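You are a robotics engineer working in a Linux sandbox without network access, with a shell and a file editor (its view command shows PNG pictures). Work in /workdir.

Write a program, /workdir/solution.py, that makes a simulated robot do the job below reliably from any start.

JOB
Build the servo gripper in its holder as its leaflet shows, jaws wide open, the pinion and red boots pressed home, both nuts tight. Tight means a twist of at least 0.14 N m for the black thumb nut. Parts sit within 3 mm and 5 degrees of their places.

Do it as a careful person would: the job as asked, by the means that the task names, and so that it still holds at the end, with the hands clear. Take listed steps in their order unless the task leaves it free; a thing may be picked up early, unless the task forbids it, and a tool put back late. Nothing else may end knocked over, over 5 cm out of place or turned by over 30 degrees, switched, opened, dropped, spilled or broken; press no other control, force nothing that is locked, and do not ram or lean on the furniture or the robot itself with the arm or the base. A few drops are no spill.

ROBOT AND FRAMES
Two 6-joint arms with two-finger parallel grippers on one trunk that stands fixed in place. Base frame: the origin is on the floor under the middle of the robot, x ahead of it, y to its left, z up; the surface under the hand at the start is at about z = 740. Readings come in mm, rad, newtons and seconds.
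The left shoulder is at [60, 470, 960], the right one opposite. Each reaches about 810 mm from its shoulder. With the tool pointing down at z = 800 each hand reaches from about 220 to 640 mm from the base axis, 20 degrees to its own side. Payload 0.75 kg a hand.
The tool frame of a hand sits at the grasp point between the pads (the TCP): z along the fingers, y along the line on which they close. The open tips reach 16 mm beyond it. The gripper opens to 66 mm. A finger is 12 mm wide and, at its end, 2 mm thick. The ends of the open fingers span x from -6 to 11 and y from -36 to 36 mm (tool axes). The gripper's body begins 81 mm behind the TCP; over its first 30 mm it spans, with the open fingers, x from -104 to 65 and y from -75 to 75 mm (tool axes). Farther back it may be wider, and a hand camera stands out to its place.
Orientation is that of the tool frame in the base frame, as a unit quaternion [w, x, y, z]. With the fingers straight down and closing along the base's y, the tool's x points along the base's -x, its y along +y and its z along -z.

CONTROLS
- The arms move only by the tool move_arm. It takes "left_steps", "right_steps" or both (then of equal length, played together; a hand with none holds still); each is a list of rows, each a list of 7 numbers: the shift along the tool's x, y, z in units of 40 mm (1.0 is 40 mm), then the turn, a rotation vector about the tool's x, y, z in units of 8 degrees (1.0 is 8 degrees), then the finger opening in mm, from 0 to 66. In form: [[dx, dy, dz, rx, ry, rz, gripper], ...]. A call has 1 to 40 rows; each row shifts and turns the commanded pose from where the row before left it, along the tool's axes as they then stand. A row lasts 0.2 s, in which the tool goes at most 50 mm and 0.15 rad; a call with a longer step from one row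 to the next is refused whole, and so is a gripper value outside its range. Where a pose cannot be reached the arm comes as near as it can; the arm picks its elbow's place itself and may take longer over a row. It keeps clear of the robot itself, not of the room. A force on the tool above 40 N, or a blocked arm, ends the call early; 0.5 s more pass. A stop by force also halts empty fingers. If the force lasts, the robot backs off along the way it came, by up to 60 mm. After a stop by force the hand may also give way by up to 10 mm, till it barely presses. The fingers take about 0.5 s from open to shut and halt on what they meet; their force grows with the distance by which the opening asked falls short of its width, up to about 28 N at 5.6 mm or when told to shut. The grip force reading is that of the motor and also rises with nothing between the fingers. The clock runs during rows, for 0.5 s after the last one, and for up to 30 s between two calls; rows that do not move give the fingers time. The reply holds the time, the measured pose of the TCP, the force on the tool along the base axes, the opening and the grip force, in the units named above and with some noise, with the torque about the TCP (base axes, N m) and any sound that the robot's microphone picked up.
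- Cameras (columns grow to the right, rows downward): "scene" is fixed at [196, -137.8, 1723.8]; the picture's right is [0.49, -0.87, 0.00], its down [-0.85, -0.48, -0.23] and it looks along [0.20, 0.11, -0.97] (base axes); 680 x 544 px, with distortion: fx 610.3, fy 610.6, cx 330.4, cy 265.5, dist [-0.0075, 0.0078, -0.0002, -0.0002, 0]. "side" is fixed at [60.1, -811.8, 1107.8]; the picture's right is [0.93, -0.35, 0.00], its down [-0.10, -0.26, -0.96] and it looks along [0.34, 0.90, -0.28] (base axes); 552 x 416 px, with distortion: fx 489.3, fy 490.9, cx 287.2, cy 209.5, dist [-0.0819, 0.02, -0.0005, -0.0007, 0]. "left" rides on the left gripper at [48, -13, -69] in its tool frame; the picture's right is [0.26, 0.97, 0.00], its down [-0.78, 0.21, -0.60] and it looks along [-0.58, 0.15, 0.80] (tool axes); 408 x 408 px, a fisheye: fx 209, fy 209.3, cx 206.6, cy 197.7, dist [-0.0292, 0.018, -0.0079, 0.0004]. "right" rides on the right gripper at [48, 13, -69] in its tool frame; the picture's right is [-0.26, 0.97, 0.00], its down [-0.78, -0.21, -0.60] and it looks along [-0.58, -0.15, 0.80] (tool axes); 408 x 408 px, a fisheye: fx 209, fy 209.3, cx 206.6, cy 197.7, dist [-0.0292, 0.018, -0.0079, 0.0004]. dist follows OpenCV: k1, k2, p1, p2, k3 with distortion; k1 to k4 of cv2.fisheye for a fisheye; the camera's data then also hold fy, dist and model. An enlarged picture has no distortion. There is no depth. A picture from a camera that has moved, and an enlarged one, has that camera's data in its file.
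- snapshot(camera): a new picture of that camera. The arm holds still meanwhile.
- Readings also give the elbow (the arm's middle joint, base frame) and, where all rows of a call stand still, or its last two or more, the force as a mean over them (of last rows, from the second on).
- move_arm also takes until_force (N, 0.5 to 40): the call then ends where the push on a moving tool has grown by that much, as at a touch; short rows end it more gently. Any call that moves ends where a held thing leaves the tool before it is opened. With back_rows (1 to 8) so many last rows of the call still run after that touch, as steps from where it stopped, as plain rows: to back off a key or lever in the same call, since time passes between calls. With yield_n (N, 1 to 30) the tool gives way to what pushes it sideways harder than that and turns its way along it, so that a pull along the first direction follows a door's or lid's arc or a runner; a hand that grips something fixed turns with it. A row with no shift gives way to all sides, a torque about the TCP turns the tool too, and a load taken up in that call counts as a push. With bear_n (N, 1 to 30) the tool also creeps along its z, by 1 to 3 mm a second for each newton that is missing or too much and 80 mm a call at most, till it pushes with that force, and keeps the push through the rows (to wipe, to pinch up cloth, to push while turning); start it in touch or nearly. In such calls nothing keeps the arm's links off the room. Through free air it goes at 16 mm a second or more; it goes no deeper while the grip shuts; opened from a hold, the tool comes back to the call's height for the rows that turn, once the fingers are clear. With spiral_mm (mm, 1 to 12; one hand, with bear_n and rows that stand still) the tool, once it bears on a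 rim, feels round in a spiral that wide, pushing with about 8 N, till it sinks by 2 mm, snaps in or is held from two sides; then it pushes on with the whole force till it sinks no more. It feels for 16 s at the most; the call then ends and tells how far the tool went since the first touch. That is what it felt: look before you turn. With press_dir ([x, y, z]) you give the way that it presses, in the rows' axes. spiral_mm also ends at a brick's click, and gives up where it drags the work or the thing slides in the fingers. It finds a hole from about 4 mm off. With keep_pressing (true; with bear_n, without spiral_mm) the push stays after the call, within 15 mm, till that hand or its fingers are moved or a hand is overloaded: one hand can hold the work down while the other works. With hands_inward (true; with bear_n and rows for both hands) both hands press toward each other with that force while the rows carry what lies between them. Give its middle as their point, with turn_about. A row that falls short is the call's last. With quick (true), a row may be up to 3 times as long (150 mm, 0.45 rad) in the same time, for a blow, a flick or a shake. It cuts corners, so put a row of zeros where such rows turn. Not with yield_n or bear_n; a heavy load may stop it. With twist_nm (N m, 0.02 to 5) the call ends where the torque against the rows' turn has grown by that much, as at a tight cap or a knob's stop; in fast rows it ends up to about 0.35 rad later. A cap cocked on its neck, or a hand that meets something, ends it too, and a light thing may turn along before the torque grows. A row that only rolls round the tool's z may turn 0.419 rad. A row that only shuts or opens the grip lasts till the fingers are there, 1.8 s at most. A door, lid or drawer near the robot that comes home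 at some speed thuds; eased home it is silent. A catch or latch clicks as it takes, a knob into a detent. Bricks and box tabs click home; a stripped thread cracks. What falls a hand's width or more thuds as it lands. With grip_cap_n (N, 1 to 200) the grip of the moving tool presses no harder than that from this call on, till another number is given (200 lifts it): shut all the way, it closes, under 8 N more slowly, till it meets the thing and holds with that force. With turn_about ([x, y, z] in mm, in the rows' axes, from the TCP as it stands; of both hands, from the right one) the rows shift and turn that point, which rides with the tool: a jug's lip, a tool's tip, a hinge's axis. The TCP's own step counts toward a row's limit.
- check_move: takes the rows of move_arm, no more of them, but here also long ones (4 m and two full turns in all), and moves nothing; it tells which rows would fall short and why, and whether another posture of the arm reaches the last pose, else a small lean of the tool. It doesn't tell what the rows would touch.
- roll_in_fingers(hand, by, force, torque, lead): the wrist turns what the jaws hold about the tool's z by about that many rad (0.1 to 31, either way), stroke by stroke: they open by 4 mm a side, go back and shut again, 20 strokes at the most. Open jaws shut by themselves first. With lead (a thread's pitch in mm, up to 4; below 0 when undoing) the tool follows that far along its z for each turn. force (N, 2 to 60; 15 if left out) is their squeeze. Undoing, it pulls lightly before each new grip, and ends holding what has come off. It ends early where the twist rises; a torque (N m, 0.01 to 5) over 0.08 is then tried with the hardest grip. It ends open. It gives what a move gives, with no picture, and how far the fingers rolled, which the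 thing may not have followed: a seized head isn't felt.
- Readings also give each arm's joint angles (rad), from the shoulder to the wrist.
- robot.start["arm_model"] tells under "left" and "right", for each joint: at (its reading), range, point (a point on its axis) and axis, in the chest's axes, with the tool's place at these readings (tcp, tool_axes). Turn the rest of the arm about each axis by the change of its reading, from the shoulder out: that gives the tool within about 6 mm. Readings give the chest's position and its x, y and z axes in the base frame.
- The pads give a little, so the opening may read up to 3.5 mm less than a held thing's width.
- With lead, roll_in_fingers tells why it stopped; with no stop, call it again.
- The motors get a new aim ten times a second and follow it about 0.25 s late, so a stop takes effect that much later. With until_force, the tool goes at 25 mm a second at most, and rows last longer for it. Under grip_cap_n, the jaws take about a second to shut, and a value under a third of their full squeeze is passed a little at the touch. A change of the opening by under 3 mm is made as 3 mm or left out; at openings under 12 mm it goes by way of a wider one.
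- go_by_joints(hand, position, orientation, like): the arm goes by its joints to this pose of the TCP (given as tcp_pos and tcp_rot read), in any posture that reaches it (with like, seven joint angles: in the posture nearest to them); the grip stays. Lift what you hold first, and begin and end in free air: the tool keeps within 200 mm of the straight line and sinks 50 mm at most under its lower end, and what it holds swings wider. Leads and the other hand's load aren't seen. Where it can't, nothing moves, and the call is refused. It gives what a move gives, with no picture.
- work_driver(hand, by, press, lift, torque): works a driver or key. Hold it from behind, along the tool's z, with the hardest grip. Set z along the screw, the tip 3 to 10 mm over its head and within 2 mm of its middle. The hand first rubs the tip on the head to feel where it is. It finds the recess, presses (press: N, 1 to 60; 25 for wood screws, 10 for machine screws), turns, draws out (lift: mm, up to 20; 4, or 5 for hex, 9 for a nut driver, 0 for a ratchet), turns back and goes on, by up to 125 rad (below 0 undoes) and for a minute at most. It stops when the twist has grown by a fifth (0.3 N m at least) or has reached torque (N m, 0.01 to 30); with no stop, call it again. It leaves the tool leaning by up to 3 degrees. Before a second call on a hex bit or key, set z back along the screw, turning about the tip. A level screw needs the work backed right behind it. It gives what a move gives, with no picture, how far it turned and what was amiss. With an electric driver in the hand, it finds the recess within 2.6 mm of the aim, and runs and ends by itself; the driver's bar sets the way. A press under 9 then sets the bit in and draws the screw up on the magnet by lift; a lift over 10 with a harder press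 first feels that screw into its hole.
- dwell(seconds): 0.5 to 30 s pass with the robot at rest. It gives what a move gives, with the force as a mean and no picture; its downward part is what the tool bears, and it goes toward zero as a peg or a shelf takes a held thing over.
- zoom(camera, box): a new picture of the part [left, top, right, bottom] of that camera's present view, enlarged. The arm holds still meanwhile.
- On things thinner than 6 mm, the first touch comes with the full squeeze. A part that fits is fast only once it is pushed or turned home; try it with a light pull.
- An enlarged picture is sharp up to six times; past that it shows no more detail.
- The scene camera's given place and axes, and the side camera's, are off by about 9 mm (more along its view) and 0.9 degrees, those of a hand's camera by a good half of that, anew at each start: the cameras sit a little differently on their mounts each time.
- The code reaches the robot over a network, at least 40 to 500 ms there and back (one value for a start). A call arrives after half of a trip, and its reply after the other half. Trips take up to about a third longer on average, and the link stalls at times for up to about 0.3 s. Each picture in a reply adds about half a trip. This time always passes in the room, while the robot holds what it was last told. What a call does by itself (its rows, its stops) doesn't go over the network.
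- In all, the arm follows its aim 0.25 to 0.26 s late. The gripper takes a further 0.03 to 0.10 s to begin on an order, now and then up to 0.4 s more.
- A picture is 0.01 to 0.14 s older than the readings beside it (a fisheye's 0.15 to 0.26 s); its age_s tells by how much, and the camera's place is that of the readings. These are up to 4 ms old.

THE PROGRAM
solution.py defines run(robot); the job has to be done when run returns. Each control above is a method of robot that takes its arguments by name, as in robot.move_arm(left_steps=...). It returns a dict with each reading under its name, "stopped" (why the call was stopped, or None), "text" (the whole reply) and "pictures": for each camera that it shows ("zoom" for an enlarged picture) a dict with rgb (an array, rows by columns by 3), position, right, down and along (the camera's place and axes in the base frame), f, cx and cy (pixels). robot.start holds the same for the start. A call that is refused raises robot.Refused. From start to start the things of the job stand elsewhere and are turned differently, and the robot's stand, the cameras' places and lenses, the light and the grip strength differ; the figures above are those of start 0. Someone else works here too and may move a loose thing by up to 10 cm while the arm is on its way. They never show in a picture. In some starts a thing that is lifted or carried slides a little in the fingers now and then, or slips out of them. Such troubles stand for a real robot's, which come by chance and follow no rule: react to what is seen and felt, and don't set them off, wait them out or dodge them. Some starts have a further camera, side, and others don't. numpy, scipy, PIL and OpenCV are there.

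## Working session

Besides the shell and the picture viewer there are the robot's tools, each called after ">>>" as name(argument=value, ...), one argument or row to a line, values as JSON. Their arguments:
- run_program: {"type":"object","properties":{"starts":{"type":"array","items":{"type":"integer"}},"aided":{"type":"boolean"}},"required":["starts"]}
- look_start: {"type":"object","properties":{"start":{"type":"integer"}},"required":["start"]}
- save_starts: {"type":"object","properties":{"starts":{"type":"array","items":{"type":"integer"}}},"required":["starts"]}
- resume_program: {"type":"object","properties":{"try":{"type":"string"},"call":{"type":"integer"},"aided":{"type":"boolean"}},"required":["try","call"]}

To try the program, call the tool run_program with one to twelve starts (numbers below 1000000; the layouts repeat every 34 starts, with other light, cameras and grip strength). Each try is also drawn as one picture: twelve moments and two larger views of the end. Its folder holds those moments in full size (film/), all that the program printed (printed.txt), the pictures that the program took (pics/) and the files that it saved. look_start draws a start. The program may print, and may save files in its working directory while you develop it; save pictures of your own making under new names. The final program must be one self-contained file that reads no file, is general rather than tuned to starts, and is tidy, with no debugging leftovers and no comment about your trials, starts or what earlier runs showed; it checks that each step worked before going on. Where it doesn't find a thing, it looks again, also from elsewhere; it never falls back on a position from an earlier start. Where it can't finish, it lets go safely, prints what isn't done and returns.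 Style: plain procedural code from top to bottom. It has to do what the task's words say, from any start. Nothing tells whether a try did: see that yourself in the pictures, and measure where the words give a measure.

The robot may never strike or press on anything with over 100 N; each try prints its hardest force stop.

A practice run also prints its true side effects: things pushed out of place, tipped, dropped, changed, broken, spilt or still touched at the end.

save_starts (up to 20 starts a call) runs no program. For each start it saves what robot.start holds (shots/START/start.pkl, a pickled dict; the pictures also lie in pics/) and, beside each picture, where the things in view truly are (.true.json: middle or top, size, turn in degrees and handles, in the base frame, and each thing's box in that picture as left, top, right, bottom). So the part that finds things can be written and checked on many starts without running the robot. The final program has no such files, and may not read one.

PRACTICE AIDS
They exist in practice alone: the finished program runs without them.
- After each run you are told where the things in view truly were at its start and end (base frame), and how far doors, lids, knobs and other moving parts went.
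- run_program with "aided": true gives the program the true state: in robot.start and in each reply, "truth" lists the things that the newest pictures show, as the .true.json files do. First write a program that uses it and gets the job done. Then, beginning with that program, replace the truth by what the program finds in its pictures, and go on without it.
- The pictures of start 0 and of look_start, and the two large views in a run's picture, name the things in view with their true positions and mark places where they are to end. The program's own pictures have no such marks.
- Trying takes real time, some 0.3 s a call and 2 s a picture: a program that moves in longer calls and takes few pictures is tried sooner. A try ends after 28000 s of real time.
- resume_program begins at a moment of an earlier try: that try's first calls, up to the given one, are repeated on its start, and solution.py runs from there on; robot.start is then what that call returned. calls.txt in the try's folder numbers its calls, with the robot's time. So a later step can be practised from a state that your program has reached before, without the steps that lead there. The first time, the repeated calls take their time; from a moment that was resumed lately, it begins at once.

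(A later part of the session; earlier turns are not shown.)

```bash
cd /workdir && cat src/d_vision.py src/e_arm.py src/f_calibration.py
```

```text
# ---------------------------------------------------------------------------
# Finding a known shape in a picture. A body is a pair (shape, pose).
# ---------------------------------------------------------------------------

def make_view(picture):
    """An enlarged picture with its lens and its colour gradients."""
    rgb = cv2.GaussianBlur(np.asarray(picture["rgb"], np.float32), (0, 0), 0.8)
    red, green, blue = np.moveaxis(rgb, 2, 0)
    tones = np.dstack([(red + green + blue) / 3, (red - green) * 0.9, (red + green - 2 * blue) * 0.5])
    level = cv2.GaussianBlur(tones[..., 0], (0, 0), 7)[..., None] + 25
    gradients = np.dstack([cv2.Sobel(tones, cv2.CV_32F, 1, 0), cv2.Sobel(tones, cv2.CV_32F, 0, 1)]) / (8 * level)
    grain = float(np.median(np.linalg.norm(gradients[::3, ::3], axis=2)))
    return {"rgb": rgb, "gradients": gradients, "faint": 0.003 + 1.5 * grain,
            "f": picture["f"], "centre": np.array([picture["cx"], picture["cy"]]),
            "size": np.array(rgb.shape[1::-1])}


def project(view, points):
    """Pixels of points that are given in the camera's frame."""
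    return points[..., :2] / np.maximum(points[..., 2:], 1e-3) * view["f"] + view["centre"]


def sample(image, pixels):
    pixels = np.asarray(pixels, np.float32)
    flat = pixels.reshape(-1, 2)
    padded = np.vstack([flat, np.zeros((-len(flat) % 256 + 256, 2), np.float32)]).reshape(-1, 256, 2)
    values = cv2.remap(image, padded, None, cv2.INTER_LINEAR, borderMode=cv2.BORDER_REPLICATE)
    return values.reshape(-1, *image.shape[2:])[:len(flat)].reshape(*pixels.shape[:-1], *image.shape[2:])


def in_picture(view, points, margin=3):
    pixels = project(view, points)
    return (points[:, 2] > 10) & np.all((pixels > margin) & (pixels < view["size"] - 1 - margin), axis=1)


def blocked(bodies, points, grow=-0.2):
    """Whether the bodies stand between the camera and each point (all in the camera's frame)."""
    result = np.zeros(len(points), bool)
    for shape, pose in bodies:
        planes, starts = shape["solids"]
        normals = planes[:, :3] @ pose[:3, :3].T
        at_camera = planes[:, 3] - normals @ pose[:3, 3] - grow
        rate = points @ normals.T
        rate[np.abs(rate) < 1e-9] = 1e-9
        crossing = -at_camera / rate
        enter = np.maximum.reduceat(np.where(rate < 0, crossing, 0), starts, axis=1)
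        leave = np.minimum.reduceat(np.where(rate > 0, crossing, 1), starts, axis=1)
        result |= np.any(np.maximum(enter, 0) < np.minimum(leave, 1), axis=1)
    return result


def seen_edges(view, bodies, screens=(), most=600):
    """Edge samples of the bodies that nothing hides, in the camera's frame."""
    edges = []
    for shape, pose in bodies:
        eye = inverse(pose)[:3, 3]
        own = [shape["edges"]]
        for x, y, radius, z0, z1 in shape["rounds"]:
            away = np.hypot(eye[0] - x, eye[1] - y)
            if away > 1.2 * radius:
                for side in (-1, 1):
                    a = np.arctan2(eye[1] - y, eye[0] - x) + side * np.arccos(radius / away)
                    foot = [x + radius * np.cos(a), y + radius * np.sin(a)]
                    own.append(segment([*foot, z0], [*foot, z1]))
        own = np.vstack(own)
        edges.append(np.hstack([apply(pose, own[:, :3]), own[:, 3:] @ pose[:3, :3].T]))
    edges = np.vstack(edges)
    edges = edges[in_picture(view, edges[:, :3])]
    edges = edges[np.linalg.norm(np.cross(unit(edges[:, :3]), edges[:, 3:]), axis=1) > 0.25]
    edges = edges[::1 + len(edges) // (3 * most)]
    edges = edges[~blocked(bodies, edges[:, :3])]
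    edges = edges[~blocked(screens, edges[:, :3], grow=0.6)]
    return edges[::1 + len(edges) // (2 * most)]


def edge_pixels(view, edges):
    """Where the edge samples lie in the picture, and their normals there."""
    pixels = project(view, edges[:, :3])
    along = unit(project(view, edges[:, :3] + 0.1 * edges[:, 3:]) - pixels)
    return pixels, along[:, ::-1] * [1, -1]


def edge_strength(view, pixels, normals):
    """Change of colour across the normals, and the part of it that runs the wrong way."""
    gradient = np.concatenate([sample(view["gradients"][..., :3], pixels),
                               sample(view["gradients"][..., 3:], pixels)], axis=-1)
    nx, ny = normals[..., :1], normals[..., 1:]
    across = np.linalg.norm(gradient[..., :3] * nx + gradient[..., 3:] * ny, axis=-1)
    along = np.linalg.norm(gradient[..., :3] * ny - gradient[..., 3:] * nx, axis=-1)
    return across, along


def match_edges(view, pixels, normals, reach):
    """For each sample the offset to the likeliest edge along its normal, and its merit."""
    offsets = np.arange(-24, 25) * max(0.5, reach / 20)
    offsets = offsets[np.abs(offsets) <= reach + 1]
    across, along = edge_strength(view, pixels[:, None] + offsets[:, None] * normals[:, None], normals[:, None])
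    clear = np.maximum(across - 1.3 * along, 0)
    merit = clear ** 2 / (clear ** 2 + view["faint"] ** 2) * (0.75 + 0.25 * clear / (clear + 8 * view["faint"]))
    merit[:, 1:-1] *= (across[:, 1:-1] >= across[:, :-2]) & (across[:, 1:-1] >= across[:, 2:])
    merit[:, [0, -1]] = 0
    best = np.clip(np.argmax(merit * np.exp(-(offsets / reach) ** 2), axis=1), 1, len(offsets) - 2)
    rows = np.arange(len(pixels))
    before, at, after = (across[rows, best + k] for k in (-1, 0, 1))
    fine = np.clip((before - after) / (2 * np.minimum(before - 2 * at + after, -1e-9)), -0.5, 0.5)
    return offsets[best] + fine * (offsets[1] - offsets[0]), merit[rows, best]


def pixel_slopes(view, points, normals, pivot):
    """How far samples move along their normals for small shifts and turns about the pivot."""
    depth = points[:, 2:]
    pull = np.hstack([normals, -np.sum(normals * points[:, :2], axis=1, keepdims=True) / depth]) * view["f"] / depth
    return np.hstack([pull @ pivot[:3, :3], np.cross(points - pivot[:3, 3], pull) @ pivot[:3, :3]])


def fit_edges(view, bodies, pivot, doubt, screens=(), start=None, reaches=(9, 6, 4, 3, 2, 2)):
    """Move the bodies as one, about the pivot, till their edges lie on the picture's.

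    All poses are in the camera's frame. doubt is the covariance of the given place, along the
    pivot's axes. Gives the motion, the share of edges found, and the information that they hold.
    """
    motion, trust = np.eye(4) if start is None else start, np.linalg.inv(doubt)
    result = {"motion": motion, "six": np.zeros(6), "found": 0.0, "count": 0, "information": np.zeros((6, 6))}
    for reach in reaches:
        edges = seen_edges(view, [(shape, motion @ pose) for shape, pose in bodies], screens)
        if len(edges) < 12:
            return dict(result, found=0.0)
        pixels, normals = edge_pixels(view, edges)
        offset, merit = match_edges(view, pixels, normals, reach)
        slopes = pixel_slopes(view, edges[:, :3], normals, motion @ pivot)
        so_far = to_six(inverse(pivot) @ motion @ pivot)
        worth = min(1.0, 40 / len(edges)) / max(0.5, reach / 5) ** 2
        step = np.zeros(6)
        for width in (1.2, 0.8, 0.6, 0.5):
            left_over = (offset - slopes @ step) / max(width * reach, 1.2)
            weight = worth * merit * np.maximum(1 - left_over ** 2, 0) ** 2
            information = slopes.T @ (slopes * weight[:, None])
            step = np.linalg.solve(information + trust, slopes.T @ (weight * offset) - trust @ so_far)
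        motion = motion @ pivot @ from_six(step) @ inverse(pivot)
        near = np.exp(-((offset - slopes @ step) / 1.3) ** 2)
        result = {"motion": motion, "six": to_six(inverse(pivot) @ motion @ pivot),
                  "found": float(np.mean(merit * near)), "count": len(edges), "information": information}
    return result


def direction_maps(view, coarse):
    """For eight edge directions, how well an edge near each pixel agrees (every coarse-th pixel)."""
    if ("maps", coarse) not in view:
        gx, gy = view["gradients"][..., :3], view["gradients"][..., 3:]
        xx, xy, yy = (gx * gx).sum(2), (gx * gy).sum(2), (gy * gy).sum(2)
        maps = []
        for a in np.arange(8) * np.pi / 8:
            across = xx * np.cos(a) ** 2 + xy * np.sin(2 * a) + yy * np.sin(a) ** 2
            clear = np.maximum(across - 4 * (xx + yy - across), 0).astype(np.float32)
            merit = cv2.dilate(clear / (clear + (2 * view["faint"]) ** 2), np.ones((coarse | 1, coarse | 1)))
            maps.append(cv2.GaussianBlur(merit, (0, 0), 0.6 * coarse)[::coarse, ::coarse])
        view["maps", coarse] = np.array(maps, np.float32)
    return view["maps", coarse]


def best_shift(view, pixels, normals, radius, coarse=3):
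    """The shift in the picture, within the radius, that puts the most samples on edges."""
    span = int(radius / coarse) + 1
    maps = np.pad(direction_maps(view, coarse), ((0, 0), (span, span + 1), (span, span + 1)))
    bins = np.round(np.arctan2(normals[:, 1], normals[:, 0]) * 8 / np.pi).astype(int) % 8
    score = np.zeros((2 * span + 1, 2 * span + 1), np.float32)
    for (column, row), which in zip(np.round(pixels / coarse).astype(int), bins):
        score += maps[which, row:row + 2 * span + 1, column:column + 2 * span + 1]
    steps = np.arange(-span, span + 1)
    score *= (1 - 0.12 * (steps[:, None] ** 2 + steps ** 2) / span ** 2) / len(pixels)
    row, column = np.unravel_index(np.argmax(score), score.shape)
    return np.array([steps[column], steps[row]]) * coarse, float(score[row, column])


def locate(view, bodies, pivot, doubt, screens=(), starts=None, radius=0.0, keep=3):
    """Like fit_edges, from several starting motions, each first slid by up to radius mm."""
    trials = []
    for start in starts or [np.eye(4)]:
        edges = seen_edges(view, [(shape, start @ pose) for shape, pose in bodies], screens, most=150)
        if len(edges) < 12:
            continue
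        middle = np.median(edges[:, :3], axis=0)
        moved, score = best_shift(view, *edge_pixels(view, edges), radius * view["f"] / middle[2])
        target = unit(middle + [*(moved * middle[2] / view["f"]), 0]) * np.linalg.norm(middle)
        trials.append((score, shift(target - middle) @ start))
    trials.sort(key=lambda trial: -trial[0])
    fits = [fit_edges(view, bodies, pivot, doubt, screens, start) for _, start in trials[:keep]]
    fits.append(fit_edges(view, bodies, pivot, doubt, screens, (starts or [None])[0]))
    return max(fits, key=lambda fit: fit["found"] * min(1.0, fit["count"] / 40))


# ---------------------------------------------------------------------------
# The arm's kinematics. Six joint angles, from the shoulder to the wrist.
# ---------------------------------------------------------------------------

HANDS = ("left", "right")
UPPER_ARM, FOREARM, HAND_LENGTH, ELBOW_BEND = 305.9, 300.0, 199.7, 0.196


def about_z(angle):
    c, s = np.cos(angle), np.sin(angle)
    return np.array([[c, -s, 0], [s, c, 0], [0, 0, 1]])


def about_y(angle):
    c, s = np.cos(angle), np.sin(angle)
    return np.array([[c, 0, s], [0, 1, 0], [-s, 0, c]])


def arm_frames(arm, joints):
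    """The tool's pose, and the axis of each joint with a point on it."""
    way, shoulder = arm["way"], arm["shoulder"]
    base = about_z(way * joints[0])
    elbow = shoulder + (base @ about_y(joints[1] + ELBOW_BEND))[:, 2] * UPPER_ARM
    fore = base @ about_y(joints[1] + joints[2])
    wrist = elbow + fore[:, 2] * FOREARM
    rolled = fore @ about_z(way * joints[3])
    pose = np.eye(4)
    pose[:3, :3] = rolled @ about_y(joints[4]) @ about_z(way * joints[5])
    pose[:3, 3] = wrist + pose[:3, 2] * HAND_LENGTH
    axes = np.array([way * UP, base[:, 1], base[:, 1], way * fore[:, 2], rolled[:, 1], way * pose[:3, 2]])
    return pose, axes, np.array([shoulder, shoulder, elbow, wrist, wrist, wrist])


def tool_pose(arm, joints):
    return arm_frames(arm, joints)[0]


def jacobian(arm, joints):
    """Shift (mm) and turn (rad) of the tool, along the base axes, for each joint."""
    pose, axes, points = arm_frames(arm, joints)
    return np.vstack([np.cross(axes, pose[:3, 3] - points).T, axes.T])


def wrist_of(arm, pose):
    """Where the wrist is for a pose of the tool, or for an array of them, from the shoulder."""
    return pose[..., :3, 3] - pose[..., :3, 2] * HAND_LENGTH - arm["shoulder"]


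def joints_for(arm, pose):
    """The elbow-up posture for a pose, or for an array of them; out of reach, the arm is stretched."""
    x, y, z = np.moveaxis(wrist_of(arm, pose), -1, 0)
    reach = np.clip(np.sqrt(x * x + y * y + z * z), 60, UPPER_ARM + FOREARM - 0.5)
    heading, slope = np.arctan2(y, x), np.arctan2(np.hypot(x, y), z)
    upper = slope - np.arccos((UPPER_ARM ** 2 + reach ** 2 - FOREARM ** 2) / (2 * UPPER_ARM * reach))
    fore = slope + np.arccos((FOREARM ** 2 + reach ** 2 - UPPER_ARM ** 2) / (2 * FOREARM * reach))
    first, second, third = (np.moveaxis(pose[..., row, :3], -1, 0) for row in range(3))
    ahead = np.cos(heading) * first + np.sin(heading) * second
    across = np.cos(heading) * second - np.sin(heading) * first
    over, along = np.cos(fore) * ahead - np.sin(fore) * third, np.sin(fore) * ahead + np.cos(fore) * third
    way = arm["way"]
    return np.stack([way * heading, upper - ELBOW_BEND, fore - upper + ELBOW_BEND,
                     way * np.arctan2(across[2], over[2]), np.arccos(np.clip(along[2], -1, 1)),
                     way * np.arctan2(along[1], -along[0])], axis=-1)


# ---------------------------------------------------------------------------
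# Where everything truly is. One estimate holds the holder's place, each camera's
# mounting and each arm's errors; pictures of known shapes refine it.
# ---------------------------------------------------------------------------

UNKNOWNS = {"holder": slice(0, 4), "scene": slice(4, 10),
            "left": slice(10, 16), "left joints": slice(16, 22), "left play": slice(22, 28), "left base": slice(28, 31),
            "right": slice(31, 37), "right joints": slice(37, 43), "right play": slice(43, 49), "right base": slice(49, 52)}
JOINT_OFFSETS = np.array([1.6, 0.6, 0.8, 5.0, 2.5, 5.0]) * DEG
JOINT_PLAY = np.array([0.001, 0.0015, 0.002, 0.004, 0.004, 0.004])
ARM_PLAY = spread(0.3, 0.1)
TABLE_HEIGHT = 740.0


def camera_pose(picture):
    pose = shift(picture["position"])
    left, _, right = np.linalg.svd(np.column_stack([picture["right"], picture["down"], picture["along"]]))
    pose[:3, :3] = left @ right
    return pose


def read_pose(reply, hand):
    w, *vector = unit(reply[hand + "_tcp_rot"])
    return shift(reply[hand + "_tcp_pos"]) @ turn(unit(vector) * 2 * np.arctan2(np.linalg.norm(vector), w))


def start_work(robot):
    """Everything that the program keeps track of."""
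    start = robot.start
    chest = np.array(start["chest position"])
    lenses = {name: {"pose": camera_pose(picture), "f": picture["f"], "fisheye": name in HANDS,
                     "centre": np.array([picture["cx"], picture["cy"]]), "size": picture["rgb"].shape[1::-1]}
              for name, picture in start["pictures"].items()}
    work = {"robot": robot, "lenses": lenses, "parts": [], "arms": {}, "touched": False, "fixtures": [], "heard": "",
            "before": None, "estimate": np.zeros(52)}
    work["estimate"][2] = TABLE_HEIGHT
    for hand, way in zip(HANDS, SIDES):
        model = start["arm_model"][hand]
        arm = {"hand": hand, "way": way, "shoulder": chest + model["point"][1], "base": np.zeros(3),
               "limits": np.delete(model["range"], 2, axis=0), "grip": start[hand + "_opening"],
               "mount": inverse(read_pose(start, hand)) @ lenses[hand]["pose"], "slack": np.zeros(6),
               "holds": None, "bound": False, "looseness": 2.0, "looked from": np.zeros(6), "joints": np.zeros(6)}
        work["arms"][hand] = arm
        take_readings(arm, start)
        arm["slack"] = np.zeros(6)
    of_arm = [*np.diag(spread([4, 4, 9], 0.45)), *JOINT_OFFSETS ** 2, *JOINT_PLAY ** 2, 25, 25, 2]
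    work["doubt"] = np.diag([900, 900, 4, 0.1, *np.diag(spread([6, 6, 14], 0.7)), *of_arm, *of_arm])
    return work


def take_readings(arm, reply):
    """The pose reading is finer than the joint readings, except for its turn."""
    hand = arm["hand"]
    joints = np.delete(reply[hand + "_joint angles"], 2)
    error = to_six(read_pose(reply, hand) @ inverse(tool_pose(arm, joints)))
    error[:3] = reply[hand + "_tcp_pos"] + arm["base"] - tool_pose(arm, joints)[:3, 3]
    scale = np.array([1, 1, 1, 80, 80, 80]) / 0.06
    slopes = jacobian(arm, joints) * scale[:, None]
    joints = joints + np.linalg.solve(slopes.T @ slopes + np.eye(6) / 0.0006 ** 2, slopes.T @ (error * scale))
    arm["slack"], arm["joints"] = arm["slack"] + arm["joints"] - joints, joints
    arm["opening"] = reply[hand + "_opening"]
    arm["force"], arm["torque"] = np.array(reply[hand + "_wrist_force"]), np.array(reply[hand + "_torque"])


def known(work, name, estimate=None):
    return (work["estimate"] if estimate is None else estimate)[UNKNOWNS[name]]


def holder_pose(work, estimate=None):
    x, y, z, yaw = known(work, "holder", estimate)
    return shift(x, y, z) @ turn_z(yaw)


def table_height(work):
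    return known(work, "holder")[2]


def joint_errors(work, arm, estimate=None):
    return known(work, arm["hand"] + " joints", estimate) + known(work, arm["hand"] + " play", estimate)


def true_joints(work, arm):
    return arm["joints"] + joint_errors(work, arm)


def loosen(work, arm, joints):
    """What was learnt about the play in an arm's joints fades as they move to these angles."""
    kept, play = np.exp(-np.linalg.norm(joints - arm["looked from"]) / 0.4), UNKNOWNS[arm["hand"] + " play"]
    work["estimate"][play] *= kept
    work["doubt"][play] *= kept
    work["doubt"][:, play] *= kept
    work["doubt"][play, play] += (1 - kept ** 2) * np.diag(JOINT_PLAY * arm["looseness"]) ** 2
    arm["looked from"] = joints


def true_tool(work, arm):
    return tool_pose(arm, true_joints(work, arm))


def true_mount(work, arm, estimate=None):
    return arm["mount"] @ from_six(known(work, arm["hand"], estimate))


def true_camera(work, view, estimate=None):
    """The true pose of the camera that took a view."""
    name = view["camera"]
    if name not in HANDS:
        return view["pose"] @ from_six(known(work, name, estimate))
    arm = work["arms"][name]
    tool = tool_pose(arm, view["joints"] + joint_errors(work, arm, estimate))
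    return shift(known(work, name + " base", estimate) - arm["base"]) @ tool @ true_mount(work, arm, estimate)


def take_view(work, camera, points=None, margin=8.0):
    """An enlarged picture that holds the given points of the room, or all that the camera sees."""
    lens, arm = work["lenses"][camera], work["arms"].get(camera)
    view = {"camera": camera, "pose": lens["pose"], "joints": arm["joints"] if arm else None}
    border = 60 if arm else 0
    low, high = np.array([border, border]), np.array(lens["size"]) - border
    if points is not None:
        points = apply(inverse(true_camera(work, view)), points)
        sideways = np.linalg.norm(points[:, :2], axis=1, keepdims=True) + 1e-9
        angle = np.arctan2(sideways, points[:, 2:])
        pixels = points[:, :2] / sideways * lens["f"] * (angle if arm else np.tan(np.minimum(angle, 1.4)))
        pixels = np.clip(pixels + lens["centre"], low, high)
        half = np.maximum(np.ptp(pixels, axis=0) / 2 + margin * lens["f"] / np.linalg.norm(points, axis=1).mean(), 34)
        middle = np.clip((pixels.min(axis=0) + pixels.max(axis=0)) / 2, low + 34, high - 34)
        low, high = np.maximum(middle - half, low), np.minimum(middle + half, high)
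    picture = work["robot"].zoom(camera=camera, box=[int(v) for v in (*low, *high)])["pictures"]["zoom"]
    view.update(make_view(picture), pose=camera_pose(picture))
    if arm:
        loosen(work, arm, arm["joints"])
    return view


def placed(pose, bodies):
    return [(shape, pose @ own) for shape, own in bodies]


def refine(work, view, bodies, pose_for, play, screens=(), least=0.4):
    """Fit bodies whose pose before the camera follows from the estimate, and learn from the fit."""
    estimate, doubt = work["estimate"], work["doubt"]
    pose = pose_for(estimate)
    back = inverse(pose)
    slopes = np.column_stack([to_six(back @ pose_for(estimate + step)) / 1e-4 for step in np.eye(len(estimate)) * 1e-4])
    expected = slopes @ doubt @ slopes.T + play
    radius = 2.5 * np.sqrt(np.trace(expected[:3, :3]))
    count = int(np.clip(4 * radius, 6, 90))
    guesses = np.random.default_rng(0).multivariate_normal(np.zeros(6), 2 * (expected + expected.T) / 2, count)
    starts = [np.eye(4)] + [pose @ from_six(guess) @ back for guess in guesses]
    fit = locate(view, placed(pose, bodies), pose, expected, screens, starts, 1.4 * radius, keep=1 + count // 12)
    fit["surprise"], fit["seen"] = fit["six"] @ np.linalg.solve(expected, fit["six"]), fit["motion"] @ pose
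    fit["good"] = fit["found"] > least and fit["count"] > 25 and fit["surprise"] < 45
    note("refine", view["camera"], "found %.2f n %d surprise %.1f" % (fit["found"], fit["count"], fit["surprise"]), six(from_six(fit["six"])))  #D
    sketch(view, "refine", placed(fit["motion"] @ pose, bodies), screens)  #D
    if fit["good"]:
        gain, information = doubt @ slopes.T, fit["information"]
        work["estimate"] = estimate + gain @ np.linalg.solve(expected, fit["six"])
        doubt = doubt - gain @ information @ np.linalg.solve(np.eye(6) + expected @ information, gain.T)
        work["doubt"] = (doubt + doubt.T) / 2
        for hand, arm in work["arms"].items():
            base = known(work, hand + " base").copy()
            arm.update(shoulder=arm["shoulder"] + base - arm["base"], base=base)
    return fit


def hand_screens(work, view, load=True):
    """The fingers, and what they hold, in the frame of their own camera."""
    arm = work["arms"].get(view["camera"])
    if arm is None:
        return []
    tool = inverse(true_mount(work, arm))
    screens = finger_bodies(tool, arm["opening"])
    if load and arm["holds"]:
        screens.append((SHAPES[arm["holds"]["kind"]], tool @ arm["in hand"]))
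    return screens


def look_at_fingers(work, arm):
    """Learn how the hand's camera sits, from the open fingers."""
    bodies = finger_bodies(np.eye(4), arm["opening"])
    tips = [[x, side * 45, z] for side in SIDES for x, z in ((12, 16), (-8, -8))]
    view = take_view(work, arm["hand"], apply(true_tool(work, arm), tips), margin=10)
    return refine(work, view, bodies, lambda estimate: inverse(true_mount(work, arm, estimate)),
                  spread(0.4, 0.3))["good"]


def built_bodies(work, but=None):
    """The holder, the housing and the parts that are built in, in the housing's frame."""
    return [(SHAPES["holder"], np.eye(4)), (SHAPES["housing"], np.eye(4))] + [
        (SHAPES[part["kind"]], part["seat"]) for part in work["parts"] if part["state"] == "built" and part is not but]


def loose_bodies(work, but=None):
    return [(SHAPES[part["kind"]], part["pose"]) for part in work["parts"]
            if part["state"] == "loose" and part["pose"] is not None and part is not but]


def housing_touched(work):
    """The housing may have slid in its holder."""
    work["touched"] = True
    work["doubt"][UNKNOWNS["holder"], UNKNOWNS["holder"]] += np.diag([0.8, 0.8, 0.0, 0.8 * DEG]) ** 2


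def look_at_housing(work, camera):
    """Refine the estimate by a picture of the housing and of what is rigid with it."""
    rigid = ["housing", "plate", "cover"] + ([] if work["touched"] else ["holder"])
    is_rigid = [any(shape is SHAPES[kind] for kind in rigid) for shape, _ in built_bodies(work)]
    bodies = list(itertools.compress(built_bodies(work), is_rigid))
    others = list(itertools.compress(built_bodies(work), np.logical_not(is_rigid)))
    unsure = np.diag(work["doubt"])[UNKNOWNS[camera + " joints"]].max() > (1.8 * DEG) ** 2 if camera in HANDS else True
    corners = np.vstack([apply(holder_pose(work) @ pose, shape["corners"]) for shape, pose in bodies])
    view = take_view(work, camera, corners, 25 if unsure else 6)
    screens = placed(inverse(true_camera(work, view)), placed(holder_pose(work), others) + loose_bodies(work))
    return refine(work, view, bodies,
                  lambda estimate: inverse(true_camera(work, view, estimate)) @ holder_pose(work, estimate),
                  ARM_PLAY, screens + hand_screens(work, view))
```

```bash
cd /workdir && cat src/g_motion.py
```

```text
# ---------------------------------------------------------------------------
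# Moving. A joint stands still until its command leads it by the friction band,
# so each command is sent that far ahead, in the direction that the joint goes.
# ---------------------------------------------------------------------------

FRICTION_BAND = np.array([0.002, 0.0165, 0.006, 0.003, 0.004, 0.003])
RESTING_LEAD = FRICTION_BAND * [1, 0.7, 1, 1, 1, 1]
STIFFNESS = np.array([75, 245, 225, 60, 70, 10]) * 1000.0
LANDING_SCATTER = np.array([0.0008, 0.001, 0.004, 0.002, 0.0015, 0.002])
SAFE_REACH = 592.0
WIDE_OPEN = 66.0
ROW_UNITS = np.array([40, 40, 40, 8 * DEG, 8 * DEG, 8 * DEG])


class Slipped(Exception):
    """The part has left the fingers."""


def point_slopes(arm, joints, point):
    """The Jacobian for a point that rides with the tool."""
    slopes = jacobian(arm, joints)
    slopes[:3] += np.cross(slopes[3:].T, tool_pose(arm, joints)[:3, :3] @ point).T
    return slopes


def pressing_lead(arm, newtons, point=TIP):
    """How far each command has to lead its joint for the point to press straight down."""
    return -newtons * point_slopes(arm, arm["joints"], point)[2] / STIFFNESS


def send(work, arm, commands, grip, **options):
    """Play joint commands, one to a row. Gives why it stopped, or None.

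    Rows are relative, so the arm's slack (how far its command leads it) is kept count of.
    Unless the hand is bound by what it touches, the slack lies within the friction band.
    """
    before = arm["joints"]
    poses = [tool_pose(arm, joints) for joints in [before + arm["slack"], *commands]]
    rows = []
    for start, end, opening in zip(poses, poses[1:], np.broadcast_to(grip, len(commands))):
        step = to_six(inverse(start) @ end)
        count = int(max(np.linalg.norm(step[:3]) / 48, np.linalg.norm(step[3:]) / 0.14)) + 1
        stages = [between(start, end, share) for share in np.linspace(0, 1, count + 1)]
        rows += [[*map(float, to_six(inverse(a) @ b) / ROW_UNITS), float(np.clip(opening, 0, WIDE_OPEN))]
                 for a, b in zip(stages, stages[1:])]
    for first in range(0, len(rows), 40):
        reply = work["robot"].move_arm(**{arm["hand"] + "_steps": rows[first:first + 40]}, **options)
        for each in work["arms"].values():
            take_readings(each, reply)
        work["heard"] += reply.get("heard") or ""
        if reply["stopped"]:
            break
    arm["grip"], arm["slack"] = rows[-1][6], commands[-1] - arm["joints"]
    if reply["stopped"]:
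        arm["slack"] = pressing_lead(arm, max(arm["force"][2], 0))
    if arm["force"][2] < 9 and not arm["bound"]:
        arm["slack"] = np.clip(arm["slack"], -FRICTION_BAND, FRICTION_BAND)
    if arm["holds"] and arm["grip"] == 0 and (arm["opening"] < arm["width"] / 2 or "left the tool" in (reply["stopped"] or "")):
        raise Slipped
    return reply["stopped"]


def leads_for(arm, path):
    """For each step of a path in joint angles, the lead that overcomes the friction."""
    lead, leads = np.clip(arm["slack"], -RESTING_LEAD, RESTING_LEAD), []
    for row in range(1, len(path)):
        ahead = path[min(row + 1, len(path) - 1)] - path[row - 1]
        lead = np.where(np.abs(ahead) > 0.0003, np.sign(ahead) * FRICTION_BAND, lead)
        leads.append(lead)
    return np.array(leads)


def follow(work, arm, path, grip=None, **options):
    """Go through true joint angles, one to a row."""
    path = np.vstack([arm["joints"], np.array(path) - joint_errors(work, arm)])
    leads = leads_for(arm, path)
    stopped = send(work, arm, path[1:] + leads, arm["grip"] if grip is None else grip, **options)
    if not stopped and arm["force"][2] < 6.5 and not arm["bound"]:
        trust = np.clip(np.abs(arm["joints"] - path[0]) / 0.012, 0, 0.6) + 0.4 * (np.abs(path[-1] - path[0]).max() > 0.25)
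        arm["slack"] += trust * (leads[-1] - arm["slack"])
    return stopped


def paced(arm, joints_at, pace, least=1):
    """Joint angles along a way that runs from 0 to 1, at no more than pace mm a row, eased at both ends."""
    shares = np.linspace(0, 1, 25)
    joints = np.unwrap([joints_at(share) for share in shares], axis=0)
    poses = [tool_pose(arm, q) for q in joints]
    steps = np.array([to_six(inverse(a) @ b) for a, b in zip(poses, poses[1:])])
    effort = np.max([np.linalg.norm(steps[:, :3], axis=1) / pace,
                     np.linalg.norm(steps[:, 3:], axis=1) / min(0.115, pace / 150),
                     np.abs(np.diff(joints, axis=0)).max(axis=1) / 0.2], axis=0)
    effort = np.concatenate([[0], np.cumsum(effort + 1e-9)])
    speeds = np.ones(max(least, int(np.ceil(effort[-1] + (1 if effort[-1] > 3 else 0)))))
    speeds[[0, -1]] = 0.5 if effort[-1] > 3 else 1
    along = np.interp(np.cumsum(speeds) / speeds.sum() * effort[-1], effort, shares)
    return np.column_stack([np.interp(along, shares, column) for column in joints.T])


def within_reach(arm, pose, reach=SAFE_REACH):
    """The pose, drawn level toward the shoulder as far as the reach needs."""
    wrist = wrist_of(arm, pose)
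    excess = np.hypot(*wrist[:2]) - np.sqrt(max(reach ** 2 - wrist[2] ** 2, 1))
    return shift(-max(excess, 0) * unit(wrist * [1, 1, 0])) @ pose


def reachable_joints(arm, pose):
    return joints_for(arm, within_reach(arm, pose, UPPER_ARM + FOREARM - 3))


def straight(arm, start, end, pace):
    return paced(arm, lambda share: reachable_joints(arm, between(start, end, share)), pace)


def glide(work, arm, pose, pace=12.0, **options):
    """Straight to a true pose of the tool."""
    return follow(work, arm, straight(arm, true_tool(work, arm), pose, pace), **options)


def miss(work, arm, pose, point=None):
    """How far the point (by default between the fingertips) and the tool's turn are from the pose."""
    tool, point = true_tool(work, arm), TIP if point is None else point
    return apply(pose, point) - apply(tool, point), to_six(pose @ inverse(tool))[3:]


def sparing_step(arm, slopes, wanted):
    """The joint step for a small motion. Each joint that moves lands a little off, so those that can be spared stay put."""
    choices = []
    for moving in itertools.product((0, 1), repeat=6):
        free = slopes * moving
        step = np.linalg.solve(free.T @ free + 900 * np.eye(6), free.T @ wanted)
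        scatter = LANDING_SCATTER * np.where(step * arm["slack"] > 0, 1.0, 1.5) * np.linalg.norm(free, axis=0)
        choices.append((np.sum((slopes @ step - wanted) ** 2) + np.sum(scatter ** 2), step))
    return min(choices, key=lambda choice: choice[0])[1]


def nudge(work, arm, pose, point=TIP, pace=5.0, grip=None):
    """A short move."""
    joints, scale = true_joints(work, arm), 1 / np.array([0.4, 0.4, 1.0, 0.7 * DEG, 0.7 * DEG, 0.4 * DEG])
    offset, angle = miss(work, arm, pose, point)
    step = sparing_step(arm, point_slopes(arm, joints, point) * scale[:, None], np.concatenate([offset, angle]) * scale)
    if np.abs(step).max() > 0.06:
        return glide(work, arm, pose, pace, grip=grip)
    count = int(np.linalg.norm(offset) / pace) + 1
    return follow(work, arm, [joints + step * (row + 1) / count for row in range(count)], grip)


def take_aim(work, arm, pose, point, mm, radius):
    """Hover where a stroke of the shoulder alone leads to the pose, true to so many mm within the radius of the point."""
    scale = np.array([1 / mm, 1 / mm, 0, 0.25 / mm / DEG, 0.25 / mm / DEG, radius / mm])
    for attempt in range(12):
        joints = true_joints(work, arm)
        slopes, wanted = point_slopes(arm, joints, point), np.concatenate(miss(work, arm, pose, point))
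        swing = slopes[:, 1] / slopes[2, 1]
        left_over = (wanted - swing * wanted[2]) * scale
        note(" aim", (wanted - swing * wanted[2])[:2].round(2), (wanted[3:] / DEG).round(1), "h %.1f" % -wanted[2])  #D
        if np.linalg.norm(left_over) < 1.2 + 0.12 * attempt and 1 < -wanted[2] < 8:
            return
        step = sparing_step(arm, (slopes - np.outer(swing, slopes[2])) * scale[:, None], left_over)
        height = slopes[2] @ step - wanted[2]
        if not 2 < height < 7:
            step[1] = (4 - height) / slopes[2, 1]
        follow(work, arm, [joints + step])


def swing_by(work, arm, height, point):
    """Up or down by the shoulder alone, which keeps the tool on one arc."""
    joints, count = true_joints(work, arm), int(abs(height) / 3) + 1
    step = np.eye(6)[1] * height / point_slopes(arm, joints, point)[2, 1]
    return follow(work, arm, [joints + step * (row + 1) / count for row in range(count)])


def rub(work, arm, pose, point, radius, newtons=3.0):
    """Bear down lightly and circle in on the pose. The shoulder only presses; the other joints steer."""
    joints, steers = true_joints(work, arm), np.array([1, 0, 1, 1, 1, 1])
    scale = np.array([1, 1, 3, 30, 30, 10 + radius])
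    slopes = point_slopes(arm, joints, point) * steers * scale[:, None]
    offset, angle = miss(work, arm, pose, point)
    path = [arm["joints"]]
    for row in range(24):
        circling = 2.2 * (1 - row / 23) * np.array([np.cos(1.1 * row), np.sin(1.1 * row)])
        wanted = np.array([*(offset[:2] + circling), 0, 0, 0, angle[2]]) * scale
        path.append(arm["joints"] + np.linalg.solve(slopes.T @ slopes + 300 * np.eye(6), slopes.T @ wanted))
    leads = np.where(steers, leads_for(arm, np.array(path)), FRICTION_BAND) + pressing_lead(arm, newtons, point)
    return send(work, arm, path[1:] + leads, arm["grip"])


def sink(work, arm, pose, heights, point=TIP, grip=None):
    """Down to heights over a pose, stage by stage. Tells whether each stage was reached."""
    for height in heights:
        stopped = nudge(work, arm, lifted(pose, height), point, grip=grip)
        offset, angle = miss(work, arm, lifted(pose, height), point)
        note("sink", height, offset.round(1), (angle / DEG).round(1), arm["force"].round())  #D
        if stopped or arm["force"][2] > 9:
            return False
    return offset[2] > -2


def set_grip(work, arm, opening, rows=1, **options):
    send(work, arm, [arm["joints"] + arm["slack"]] * rows, opening, **options)
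    return arm["opening"]


def press_down(work, arm, newtons, point):
    """Press straight down where the hand is."""
    arm["bound"] = True
    lead = pressing_lead(arm, newtons, point)
    start, end = arm["joints"] + arm["slack"], arm["joints"] + lead + np.sign(lead) * FRICTION_BAND * [0, 1, 0, 0, 0, 0]
    return send(work, arm, [(start + end) / 2, end, end], arm["grip"])


def ease_off(work, arm):
    """Take back whatever push the hand has, without moving it."""
    send(work, arm, [arm["joints"] + arm["slack"] * share for share in (0.5, 0)], arm["grip"])


def lowest_point(arm, pose):
    points = [HAND_POINTS, finger_points(arm["opening"])[::7]]
    if arm["holds"]:
        points.append(apply(arm["in hand"], SHAPES[arm["holds"]["kind"]]["corners"]))
    return (np.vstack(points) @ pose[2, :3]).min() + pose[2, 3]


def travel_height(work):
    tops = [apply(pose, shape["corners"])[:, 2].max() for shape, pose in built_bodies(work)]
    return table_height(work) + max(tops) + 18


def at_travel_height(work, arm, pose):
    return within_reach(arm, lifted(pose, max(0.0, travel_height(work) - lowest_point(arm, pose))))


def rise(work, arm):
    """Straight up till hand and load clear everything on the table."""
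    for _ in range(3):
        start = true_tool(work, arm)
        if lowest_point(arm, start) > travel_height(work) - 7:
            break
        glide(work, arm, at_travel_height(work, arm, start), 18.0)


def travel(work, arm, pose, grip=None):
    """Up, over by the joints, and down to the pose."""
    rise(work, arm)
    first, last = at_travel_height(work, arm, true_tool(work, arm)), at_travel_height(work, arm, pose)
    begin, end = reachable_joints(arm, first), reachable_joints(arm, last)
    loosen(work, arm, end)
    begin[5] += 2 * np.pi * np.round((true_joints(work, arm)[5] - begin[5]) / (2 * np.pi))

    def over(share):
        joints = begin + share * (end - begin)
        raised_joints = reachable_joints(arm, at_travel_height(work, arm, tool_pose(arm, joints)))
        return joints + wrap(raised_joints - joints)

    legs = [paced(arm, over, 38.0)]
    if np.linalg.norm(last[:3, 3] - pose[:3, 3]) > 1:
        legs.append(straight(arm, last, pose, 18.0))
    stopped = follow(work, arm, np.vstack([*legs, legs[-1][-1]]), grip)
    if stopped or np.linalg.norm(miss(work, arm, pose)[0]) > 12:  #D
        note("TRAVEL SHORT", stopped, miss(work, arm, pose))  #D
    return stopped


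def tool_along(heading, lean, flipped=False):
    """The tool pointing down, leaning toward the heading; flipped, its camera is on the upper side."""
    return turn_z(heading) @ turn_y(np.pi - lean) @ turn_z(np.pi * flipped)


def park(work, arm):
    """Out of the way of the other arm and of the scene camera."""
    place = arm["shoulder"] + [235, 0, 70]
    pose = shift(place) @ tool_along(0, 0)
    if np.linalg.norm(true_tool(work, arm)[:3, 3] - place) > 40:
        travel(work, arm, pose, None if arm["holds"] else WIDE_OPEN)


def make_room(work, arm=None):
    """Park every arm but the given one."""
    for other in work["arms"].values():
        if other is not arm:
            park(work, other)
```

```bash
cd /workdir && cat src/h_planning.py
```

```text
# ---------------------------------------------------------------------------
# Planning: which hand takes a part, and how, so that it can also build it in
# ---------------------------------------------------------------------------

# For each kind: the turns about its z that leave it the same, and the ways that it can be set down (as it comes, first).
SYMMETRY = {"holder": 1, "servo": 1, "plate": 2, "pinion": 24, "rack": 1, "cover": 2, "nut": 24, "boot": 2}
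RESTS = {kind: [np.eye(4)] for kind in SYMMETRY}
RESTS["servo"] += [turn_x(np.pi / 2), turn_x(-np.pi / 2)]
RESTS["pinion"] += [turn_y(np.pi / 2)]
RESTS["nut"] += [turn_y(np.pi / 2)]
RESTS["boot"] = [turn_y(-np.pi / 2), turn_x(np.pi / 2), np.eye(4)]

APPROACH_GAP, RELEASE_GAP, DETOUR_COST = 6.0, 3.0, 4.0
LIMIT_MARGINS = np.array([0.16, 0.045, 0.16, 0.16, 0.16, 0.16])

# How far ahead of the shoulder the wrist and the hand keep clear of the robot's body.
WRIST_AHEAD, HAND_AHEAD = 160.0, 100.0

# Where the fingertips may take a part to build it in: x, y, the z of their lowest corner,
# the heading across the closing line, the width, and a cost.
HOLDS = {
    "servo": [(x, 0, 25, 0, 20, 0.04 * abs(x)) for x in (-8, 0, 10)] + [(0, 0, 29.5, 90, 40, 2.0)],
    "plate": [(x, 0, 6.2, 0, 49.2, 0.04 * x) for x in (0, 8, 15, 21, 30)] + [(48.2, 0, 5.5, 90, 3.5, 3.5)]
             + [(0, STUD_Y, 5.5, heading, 16, 2 + abs(heading - 90) / 25) for heading in (70, 90, 110)],
    "pinion": [(0, 0, 15, 0, 12, 0)],
    "rack": [(0, 0, 23, 0, 16, 0), (0, 0, 23, 90, 12, 0.2), (0, 0, 36, 0, 16, 1), (0, 0, 36, 90, 12, 1.2)],
    "cover": [(0, y, 2.2, 90, 36, 0.04 * y) for y in (0, 12, 20, 27)],
    "nut": [(0, 0, 7, 0, 21.4, 0)],
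    "boot": [(0, 0, 10, 0, 22.5, 0), (0, 0, 10, 90, 18.5, 0.3)],
}

# Where a part may be pinched from any side just to move it: the point, the closing axis and the width.
PINCHES = {
    "servo": [((0, 0, 34), "x", 40), ((0, 0, 11), "x", 40), ((0, 0, 17), "y", 20), ((8, 0, 17), "z", 35)],
    "plate": [((42, y, 2), "z", 4) for y in (-33, 33)] + [((25, 37, 2), "z", 4), ((-25, 37, 2), "z", 4)],
    "pinion": [((0, 0, 19), "y", 12), ((0, 0, 8), "y", 25), ((0, 0, 12.5), "z", 25)],
    "rack": [((0, 0, z), axis, width) for z in (25, 42) for axis, width in (("x", 12), ("y", 16))]
            + [((-25, 16, 4), "y", 9), ((-25, 16, 4), "z", 8)],
    "cover": [((0, y, 4), "x", 36) for y in (0, 25)] + [((11, 15, 4), "z", 8), ((0, 36, 4), "z", 8)],
    "nut": [((0, 0, 11), "y", 21.4), ((0, 0, 8), "z", 16)],
    "boot": [((0, 0, 12), "x", 18.5), ((0, 0, 12), "y", 22.5), ((0, 0, 12), "z", 23.7)],
}
CLOSING_ALONG = {"x": turn_z(np.pi / 2), "y": np.eye(4), "z": turn_x(np.pi / 2)}


def grasps_in(frame, holds, leans, use="build"):
    """Poses of the tool in the part's frame, each with the width that it grips, a cost and its use."""
    grasps = []
    for x, y, z, heading, width, cost in holds:
        for lean in leans * DEG:
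            place = frame @ shift(x, y, z + np.cos(lean) + 5.1 * abs(np.sin(lean)))
            for flipped in (False, True):
                pose = place @ tool_along(heading * DEG, lean, flipped) @ shift(-TIP)
                grasps.append({"pose": pose, "width": width, "cost": cost + (lean / 0.7) ** 2, "use": use})
    return grasps


def askew_grasps(frame, x, z, length, width):
    """Grasps at any heading on a box, which may turn as they shut."""
    holds = [(x, 0, z, a, width * abs(np.cos(a * DEG)) + length * abs(np.sin(a * DEG)), 3.0)
             for a in range(0, 180, 15) if a % 90]
    return grasps_in(frame, holds, np.arange(-50, 51, 10), "askew")


def grasps_for(kind):
    grasps = grasps_in(np.eye(4), HOLDS[kind], np.arange(0 if SYMMETRY[kind] > 2 else -70, 71, 5))
    for (point, axis, width), angle, roll in itertools.product(PINCHES[kind], np.arange(0, 360, 10) * DEG, (0, np.pi)):
        pose = shift(point) @ CLOSING_ALONG[axis] @ turn_y(angle) @ turn_z(roll) @ shift(2 * UP - TIP)
        grasps.append({"pose": pose, "width": width, "cost": 1.5, "use": "move"})
    if kind == "boot":
        grasps += askew_grasps(turn_y(np.pi / 2), -12, -6, 23.7, 22.5)
    if kind == "rack":
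        grasps += askew_grasps(np.eye(4), 0, 36, 12, 16)
    return grasps


GRASPS = {kind: grasps_for(kind) for kind in HOLDS}
TURNS = {kind: np.array([turn_z(2 * np.pi * k / count) for k in range(count)]) for kind, count in SYMMETRY.items()}


def posture_cost(arm, pose, lenient=False):
    """How near a pose, or each of an array of them, takes the arm to its limits; infinite beyond them."""
    joints, wrist = joints_for(arm, pose), wrist_of(arm, pose)
    reach, bend = np.linalg.norm(wrist, axis=-1), joints[..., 4]
    room = (np.minimum(joints - arm["limits"][:, 0], arm["limits"][:, 1] - joints) / LIMIT_MARGINS).min(axis=-1)
    hand = (pose[..., 0, :3] @ HAND_CORNERS.T).min(axis=-1) + pose[..., 0, 3] - arm["shoulder"][0]
    from_body = np.minimum(wrist[..., 0] - WRIST_AHEAD, hand - HAND_AHEAD)
    works = (room > 0.2) & (reach < UPPER_ARM + FOREARM - 1) & (from_body > -15)
    if not lenient:
        works &= (room > 1) & (reach < SAFE_REACH + 6) & (from_body > 0) & (bend > 0.25) & (np.abs(joints[..., 3]) < 1.8)
    excess = np.maximum([(reach - 550) / 28, (0.6 - bend) / 0.3, (3 - room) / 1.5, (25 - from_body) / 20], 0)
    return np.where(works, np.sum(excess ** 2, axis=0), np.inf)


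def obstacles(work, but=None, fixtures=True):
    """Everything that stands on the table, as bodies in the room."""
    return placed(holder_pose(work), built_bodies(work, but)) + loose_bodies(work, but) + (work["fixtures"] if fixtures else [])


def clearance(bodies, points, enough):
    """The least distance of the points from the bodies, up to what is enough."""
    least = enough
    for shape, pose in bodies:
        own = (points - pose[:3, 3]) @ pose[:3, :3]
        near = np.all((own > shape["low"] - enough) & (own < shape["high"] + enough), axis=1)
        if near.any():
            least = min(least, depth_outside(shape["solids"], own[near]).min())
    return least


def swept(points, heights):
    return np.vstack([points + height * UP for height in heights])


def crowding_cost(work, bodies, own, pose, opening):
    """How near the hand comes to things on its way down to the pose; infinite where it would touch."""
    over_table = apply(pose, HAND_CORNERS)[:, 2].min() - table_height(work)
    if over_table < 10 or abs(pose[2, 1]) > 0.75:
        return np.inf
    fingers = swept(apply(pose, finger_points(opening)), (0, 5, 11, 25))
    if fingers[:, 2].min() < table_height(work) + 0.5 or clearance([own], fingers, 2) < 1.2:
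        return np.inf
    finger_room = clearance(bodies, fingers, 5)
    hand_room = clearance(bodies + [own], swept(apply(pose, HAND_POINTS), (0, 30)), 25) if finger_room > 0.9 else 0
    if hand_room < 9:
        return np.inf
    return (((25 - hand_room) / 12) ** 2 + ((5 - finger_room) / 3.5) ** 2
            + (max(60 - over_table, 0) / 35) ** 2 + (pose[2, 1] / 0.3) ** 2)


def best_hold(work, arm, kind, pose, grasp, bodies, gap, lenient=False):
    """The cheapest way to hold a part at a pose by a grasp: its cost, and the pose as it is then turned.

    Lenient, it gives the least bad one where a planned hold has just ceased to work.
    """
    turned = pose @ TURNS[kind]
    tools = turned @ grasp["pose"]
    costs, best = posture_cost(arm, tools, lenient), (np.inf, pose)
    for k in np.argsort(costs):
        if costs[k] >= best[0]:
            break
        crowding = crowding_cost(work, bodies, (SHAPES[kind], pose), tools[k], grasp["width"] + 2 * gap)
        cost = costs[k] + (min(crowding, 30) if lenient else crowding)
        best = (cost, turned[k]) if cost < best[0] else best
    return best


def centre_of(kind):
    return (SHAPES[kind]["low"] + SHAPES[kind]["high"]) / 2


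def middle_of(kind, pose):
    return apply(pose, centre_of(kind))


def apart(kind, pose, other):
    """The shift and the turn from one pose of a part to another, as small as its symmetry lets them be."""
    turned = inverse(pose) @ other @ TURNS[kind]
    return to_six(turned[np.argmax(np.trace(turned, axis1=1, axis2=2))])


def resting(work, kind, pose):
    """The pose, moved up or down onto the table."""
    return lifted(pose, table_height(work) - apply(pose, SHAPES[kind]["corners"])[:, 2].min())


def laid_flat(work, kind, pose):
    """The pose, set level on the table if it nearly lies so on one of its sides; else None."""
    normals = hull_planes(apply(pose, SHAPES[kind]["corners"]))[:, :3]
    own_axes = np.vstack([pose[:3, :3].T, -pose[:3, :3].T])
    for sides in (own_axes, normals):
        down = sides[np.argmin(sides[:, 2])]
        level = about(shift(middle_of(kind, pose)), turn(np.cross(UP, down))) @ pose
        if down[2] < -np.cos(6 * DEG) and abs(resting(work, kind, level)[2, 3] - level[2, 3]) < 3.5:
            return resting(work, kind, level)
    return None


def lying_at(work, kind, place, rests, step):
    """Poses of a part that rests with its middle over a place, turned by every step of so many degrees."""
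    poses = []
    for rest in rests:
        period = 360 / SYMMETRY[kind] if abs(rest[2, 2]) > 0.99 else 360
        for angle in np.arange(0, period if period > 30 else 1, step) * DEG:
            poses.append(resting(work, kind, shift(*place[:2], 0) @ turn_z(angle) @ rest @ shift(-centre_of(kind))))
    return poses


def free_places(work, part):
    """Patches of the mat that have room for the part, the best first."""
    bodies, corners = obstacles(work, but=part), SHAPES[part["kind"]]["corners"] - centre_of(part["kind"])
    radius = max(np.linalg.norm(apply(rest, corners)[:, :2], axis=1).max() for rest in RESTS[part["kind"]])
    places = []
    for x, y in itertools.product(np.arange(*REACHED[:2], 15), np.arange(*REACHED[2:], 15)):
        if mat_room(work, x, y) > radius + 8:
            column = np.array([[x, y, table_height(work) + z] for z in (3, 12)])
            room = clearance(bodies, column, radius + 35) - radius
            places += [(0.08 * np.hypot(x - 340, y) - room, x, y)] if room > 10 else []
    chosen = []
    for _, x, y in sorted(places):
        if len(chosen) < 12 and all(np.hypot(x - a, y - b) > 50 for a, b in chosen):
            chosen.append((x, y))
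    return chosen


def hold_costs(work, part, pose, gap, uses):
    """For each arm in turn, the cost of each grasp with the part at a pose."""
    bodies = obstacles(work, but=part)
    return np.array([best_hold(work, arm, part["kind"], pose, grasp, bodies, gap)[0] if grasp["use"] in uses else np.inf
                     for arm in work["arms"].values() for grasp in GRASPS[part["kind"]]])


def spot_costs(work, part):
    """Poses in which to set the part down, and for each the hold costs as if nothing stood near it."""
    kind, grasps = part["kind"], GRASPS[part["kind"]]
    tools = TURNS[kind][:, None] @ np.array([grasp["pose"] for grasp in grasps])
    places, spots, costs = free_places(work, part), [], []
    for index, rest in enumerate(RESTS[kind]):
        own = (SHAPES[kind], resting(work, kind, rest))
        alone = np.array([[crowding_cost(work, [], own, own[1] @ tool, grasp["width"] + 2 * APPROACH_GAP)
                           for tool, grasp in zip(row, grasps)] for row in tools]) + 2.0 * (index > 0)
        works = alone < np.inf
        for spot in (spot for place in places for spot in lying_at(work, kind, place, [rest], 30)):
            each = np.array([alone] * len(HANDS))
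            each[:, works] += [posture_cost(arm, spot @ tools[works]) for arm in work["arms"].values()]
            spots.append(spot)
            costs.append(each.min(axis=1).ravel())
    return spots, np.array(costs)


def cheapest_route(at_part, at_spots, at_seat, for_moving):
    """The cost of the cheapest way to the seat, its first hold, and its pairs of spot and hold on the way."""
    holding, lying = [at_seat], []
    for _ in range(3):
        lying.append((at_spots + holding[-1]).min(axis=1))
        holding.append((at_spots + lying[-1][:, None]).min(axis=0) + for_moving)
    totals = at_part + np.array(holding)
    stops, first = np.unravel_index(np.argmin(totals), totals.shape)
    route, hold = [], first
    for left in reversed(range(stops)):
        spot = np.argmin(at_spots[:, hold] + lying[left])
        route.append((spot, hold))
        hold = np.argmin(at_spots[spot] + holding[left])
        route.append((spot, hold))
    return totals.min(), first, route


def plan(work, part, seat, detour=False):
    """The next move of a part: cost, arm, grasp and the spot to set it down (None: its seat). None if there is no way."""
    holds = list(itertools.product(work["arms"].values(), GRASPS[part["kind"]]))
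    own = np.array([grasp["cost"] + 2.5 * sum(arm is other and np.abs(grasp["pose"] - failed)[:3, :3].max() < 0.3
                                            for other, failed in part["failed"]) for arm, grasp in holds])
    upright = any(abs((part["pose"] @ inverse(rest))[2, 2]) > 0.99 for rest in RESTS[part["kind"]][:1])
    at_part = hold_costs(work, part, part["pose"], APPROACH_GAP, ("build", "move") + ("askew",) * upright)
    at_seat = hold_costs(work, part, seat, RELEASE_GAP, ("build",)) + own
    direct = at_part + at_seat + 100 * detour
    best = (direct.min(), *holds[np.argmin(direct)], None)
    if at_seat.min() + DETOUR_COST < best[0] and at_part.min() < np.inf:
        spots, at_spots = spot_costs(work, part)
        bodies, checked = obstacles(work, but=part), set()
        for _ in range(300 if spots else 0):
            cost, first, route = cheapest_route(at_part, at_spots, at_seat, DETOUR_COST + own / 2)
            if detour and not route:
                at_seat = np.where(np.arange(len(holds)) == first, np.inf, at_seat)
                continue
            if cost >= best[0] - 0.7:
                break
            for spot, hold in set(route) - checked:
                arm, grasp = holds[hold]
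                more = max(best_hold(work, arm, part["kind"], spots[spot], grasp, bodies, APPROACH_GAP)[0] - at_spots[spot, hold], 0)
                at_spots[spot, hold] += more
                cost += more
            checked |= set(route)
            if cost < best[0]:
                best = (cost, *holds[first], spots[route[0][0]])
                legs = len(route) // 2  #D
    note("plan", part["kind"], "part %.1f seat %.1f direct %.1f best %.1f" % (at_part.min(), at_seat.min(), direct.min(), best[0]), best[1]["hand"], best[2]["use"], describe(best[2]), None if best[3] is None else (legs, six(best[3])))  #D
    return best if best[0] < 100 else None
```

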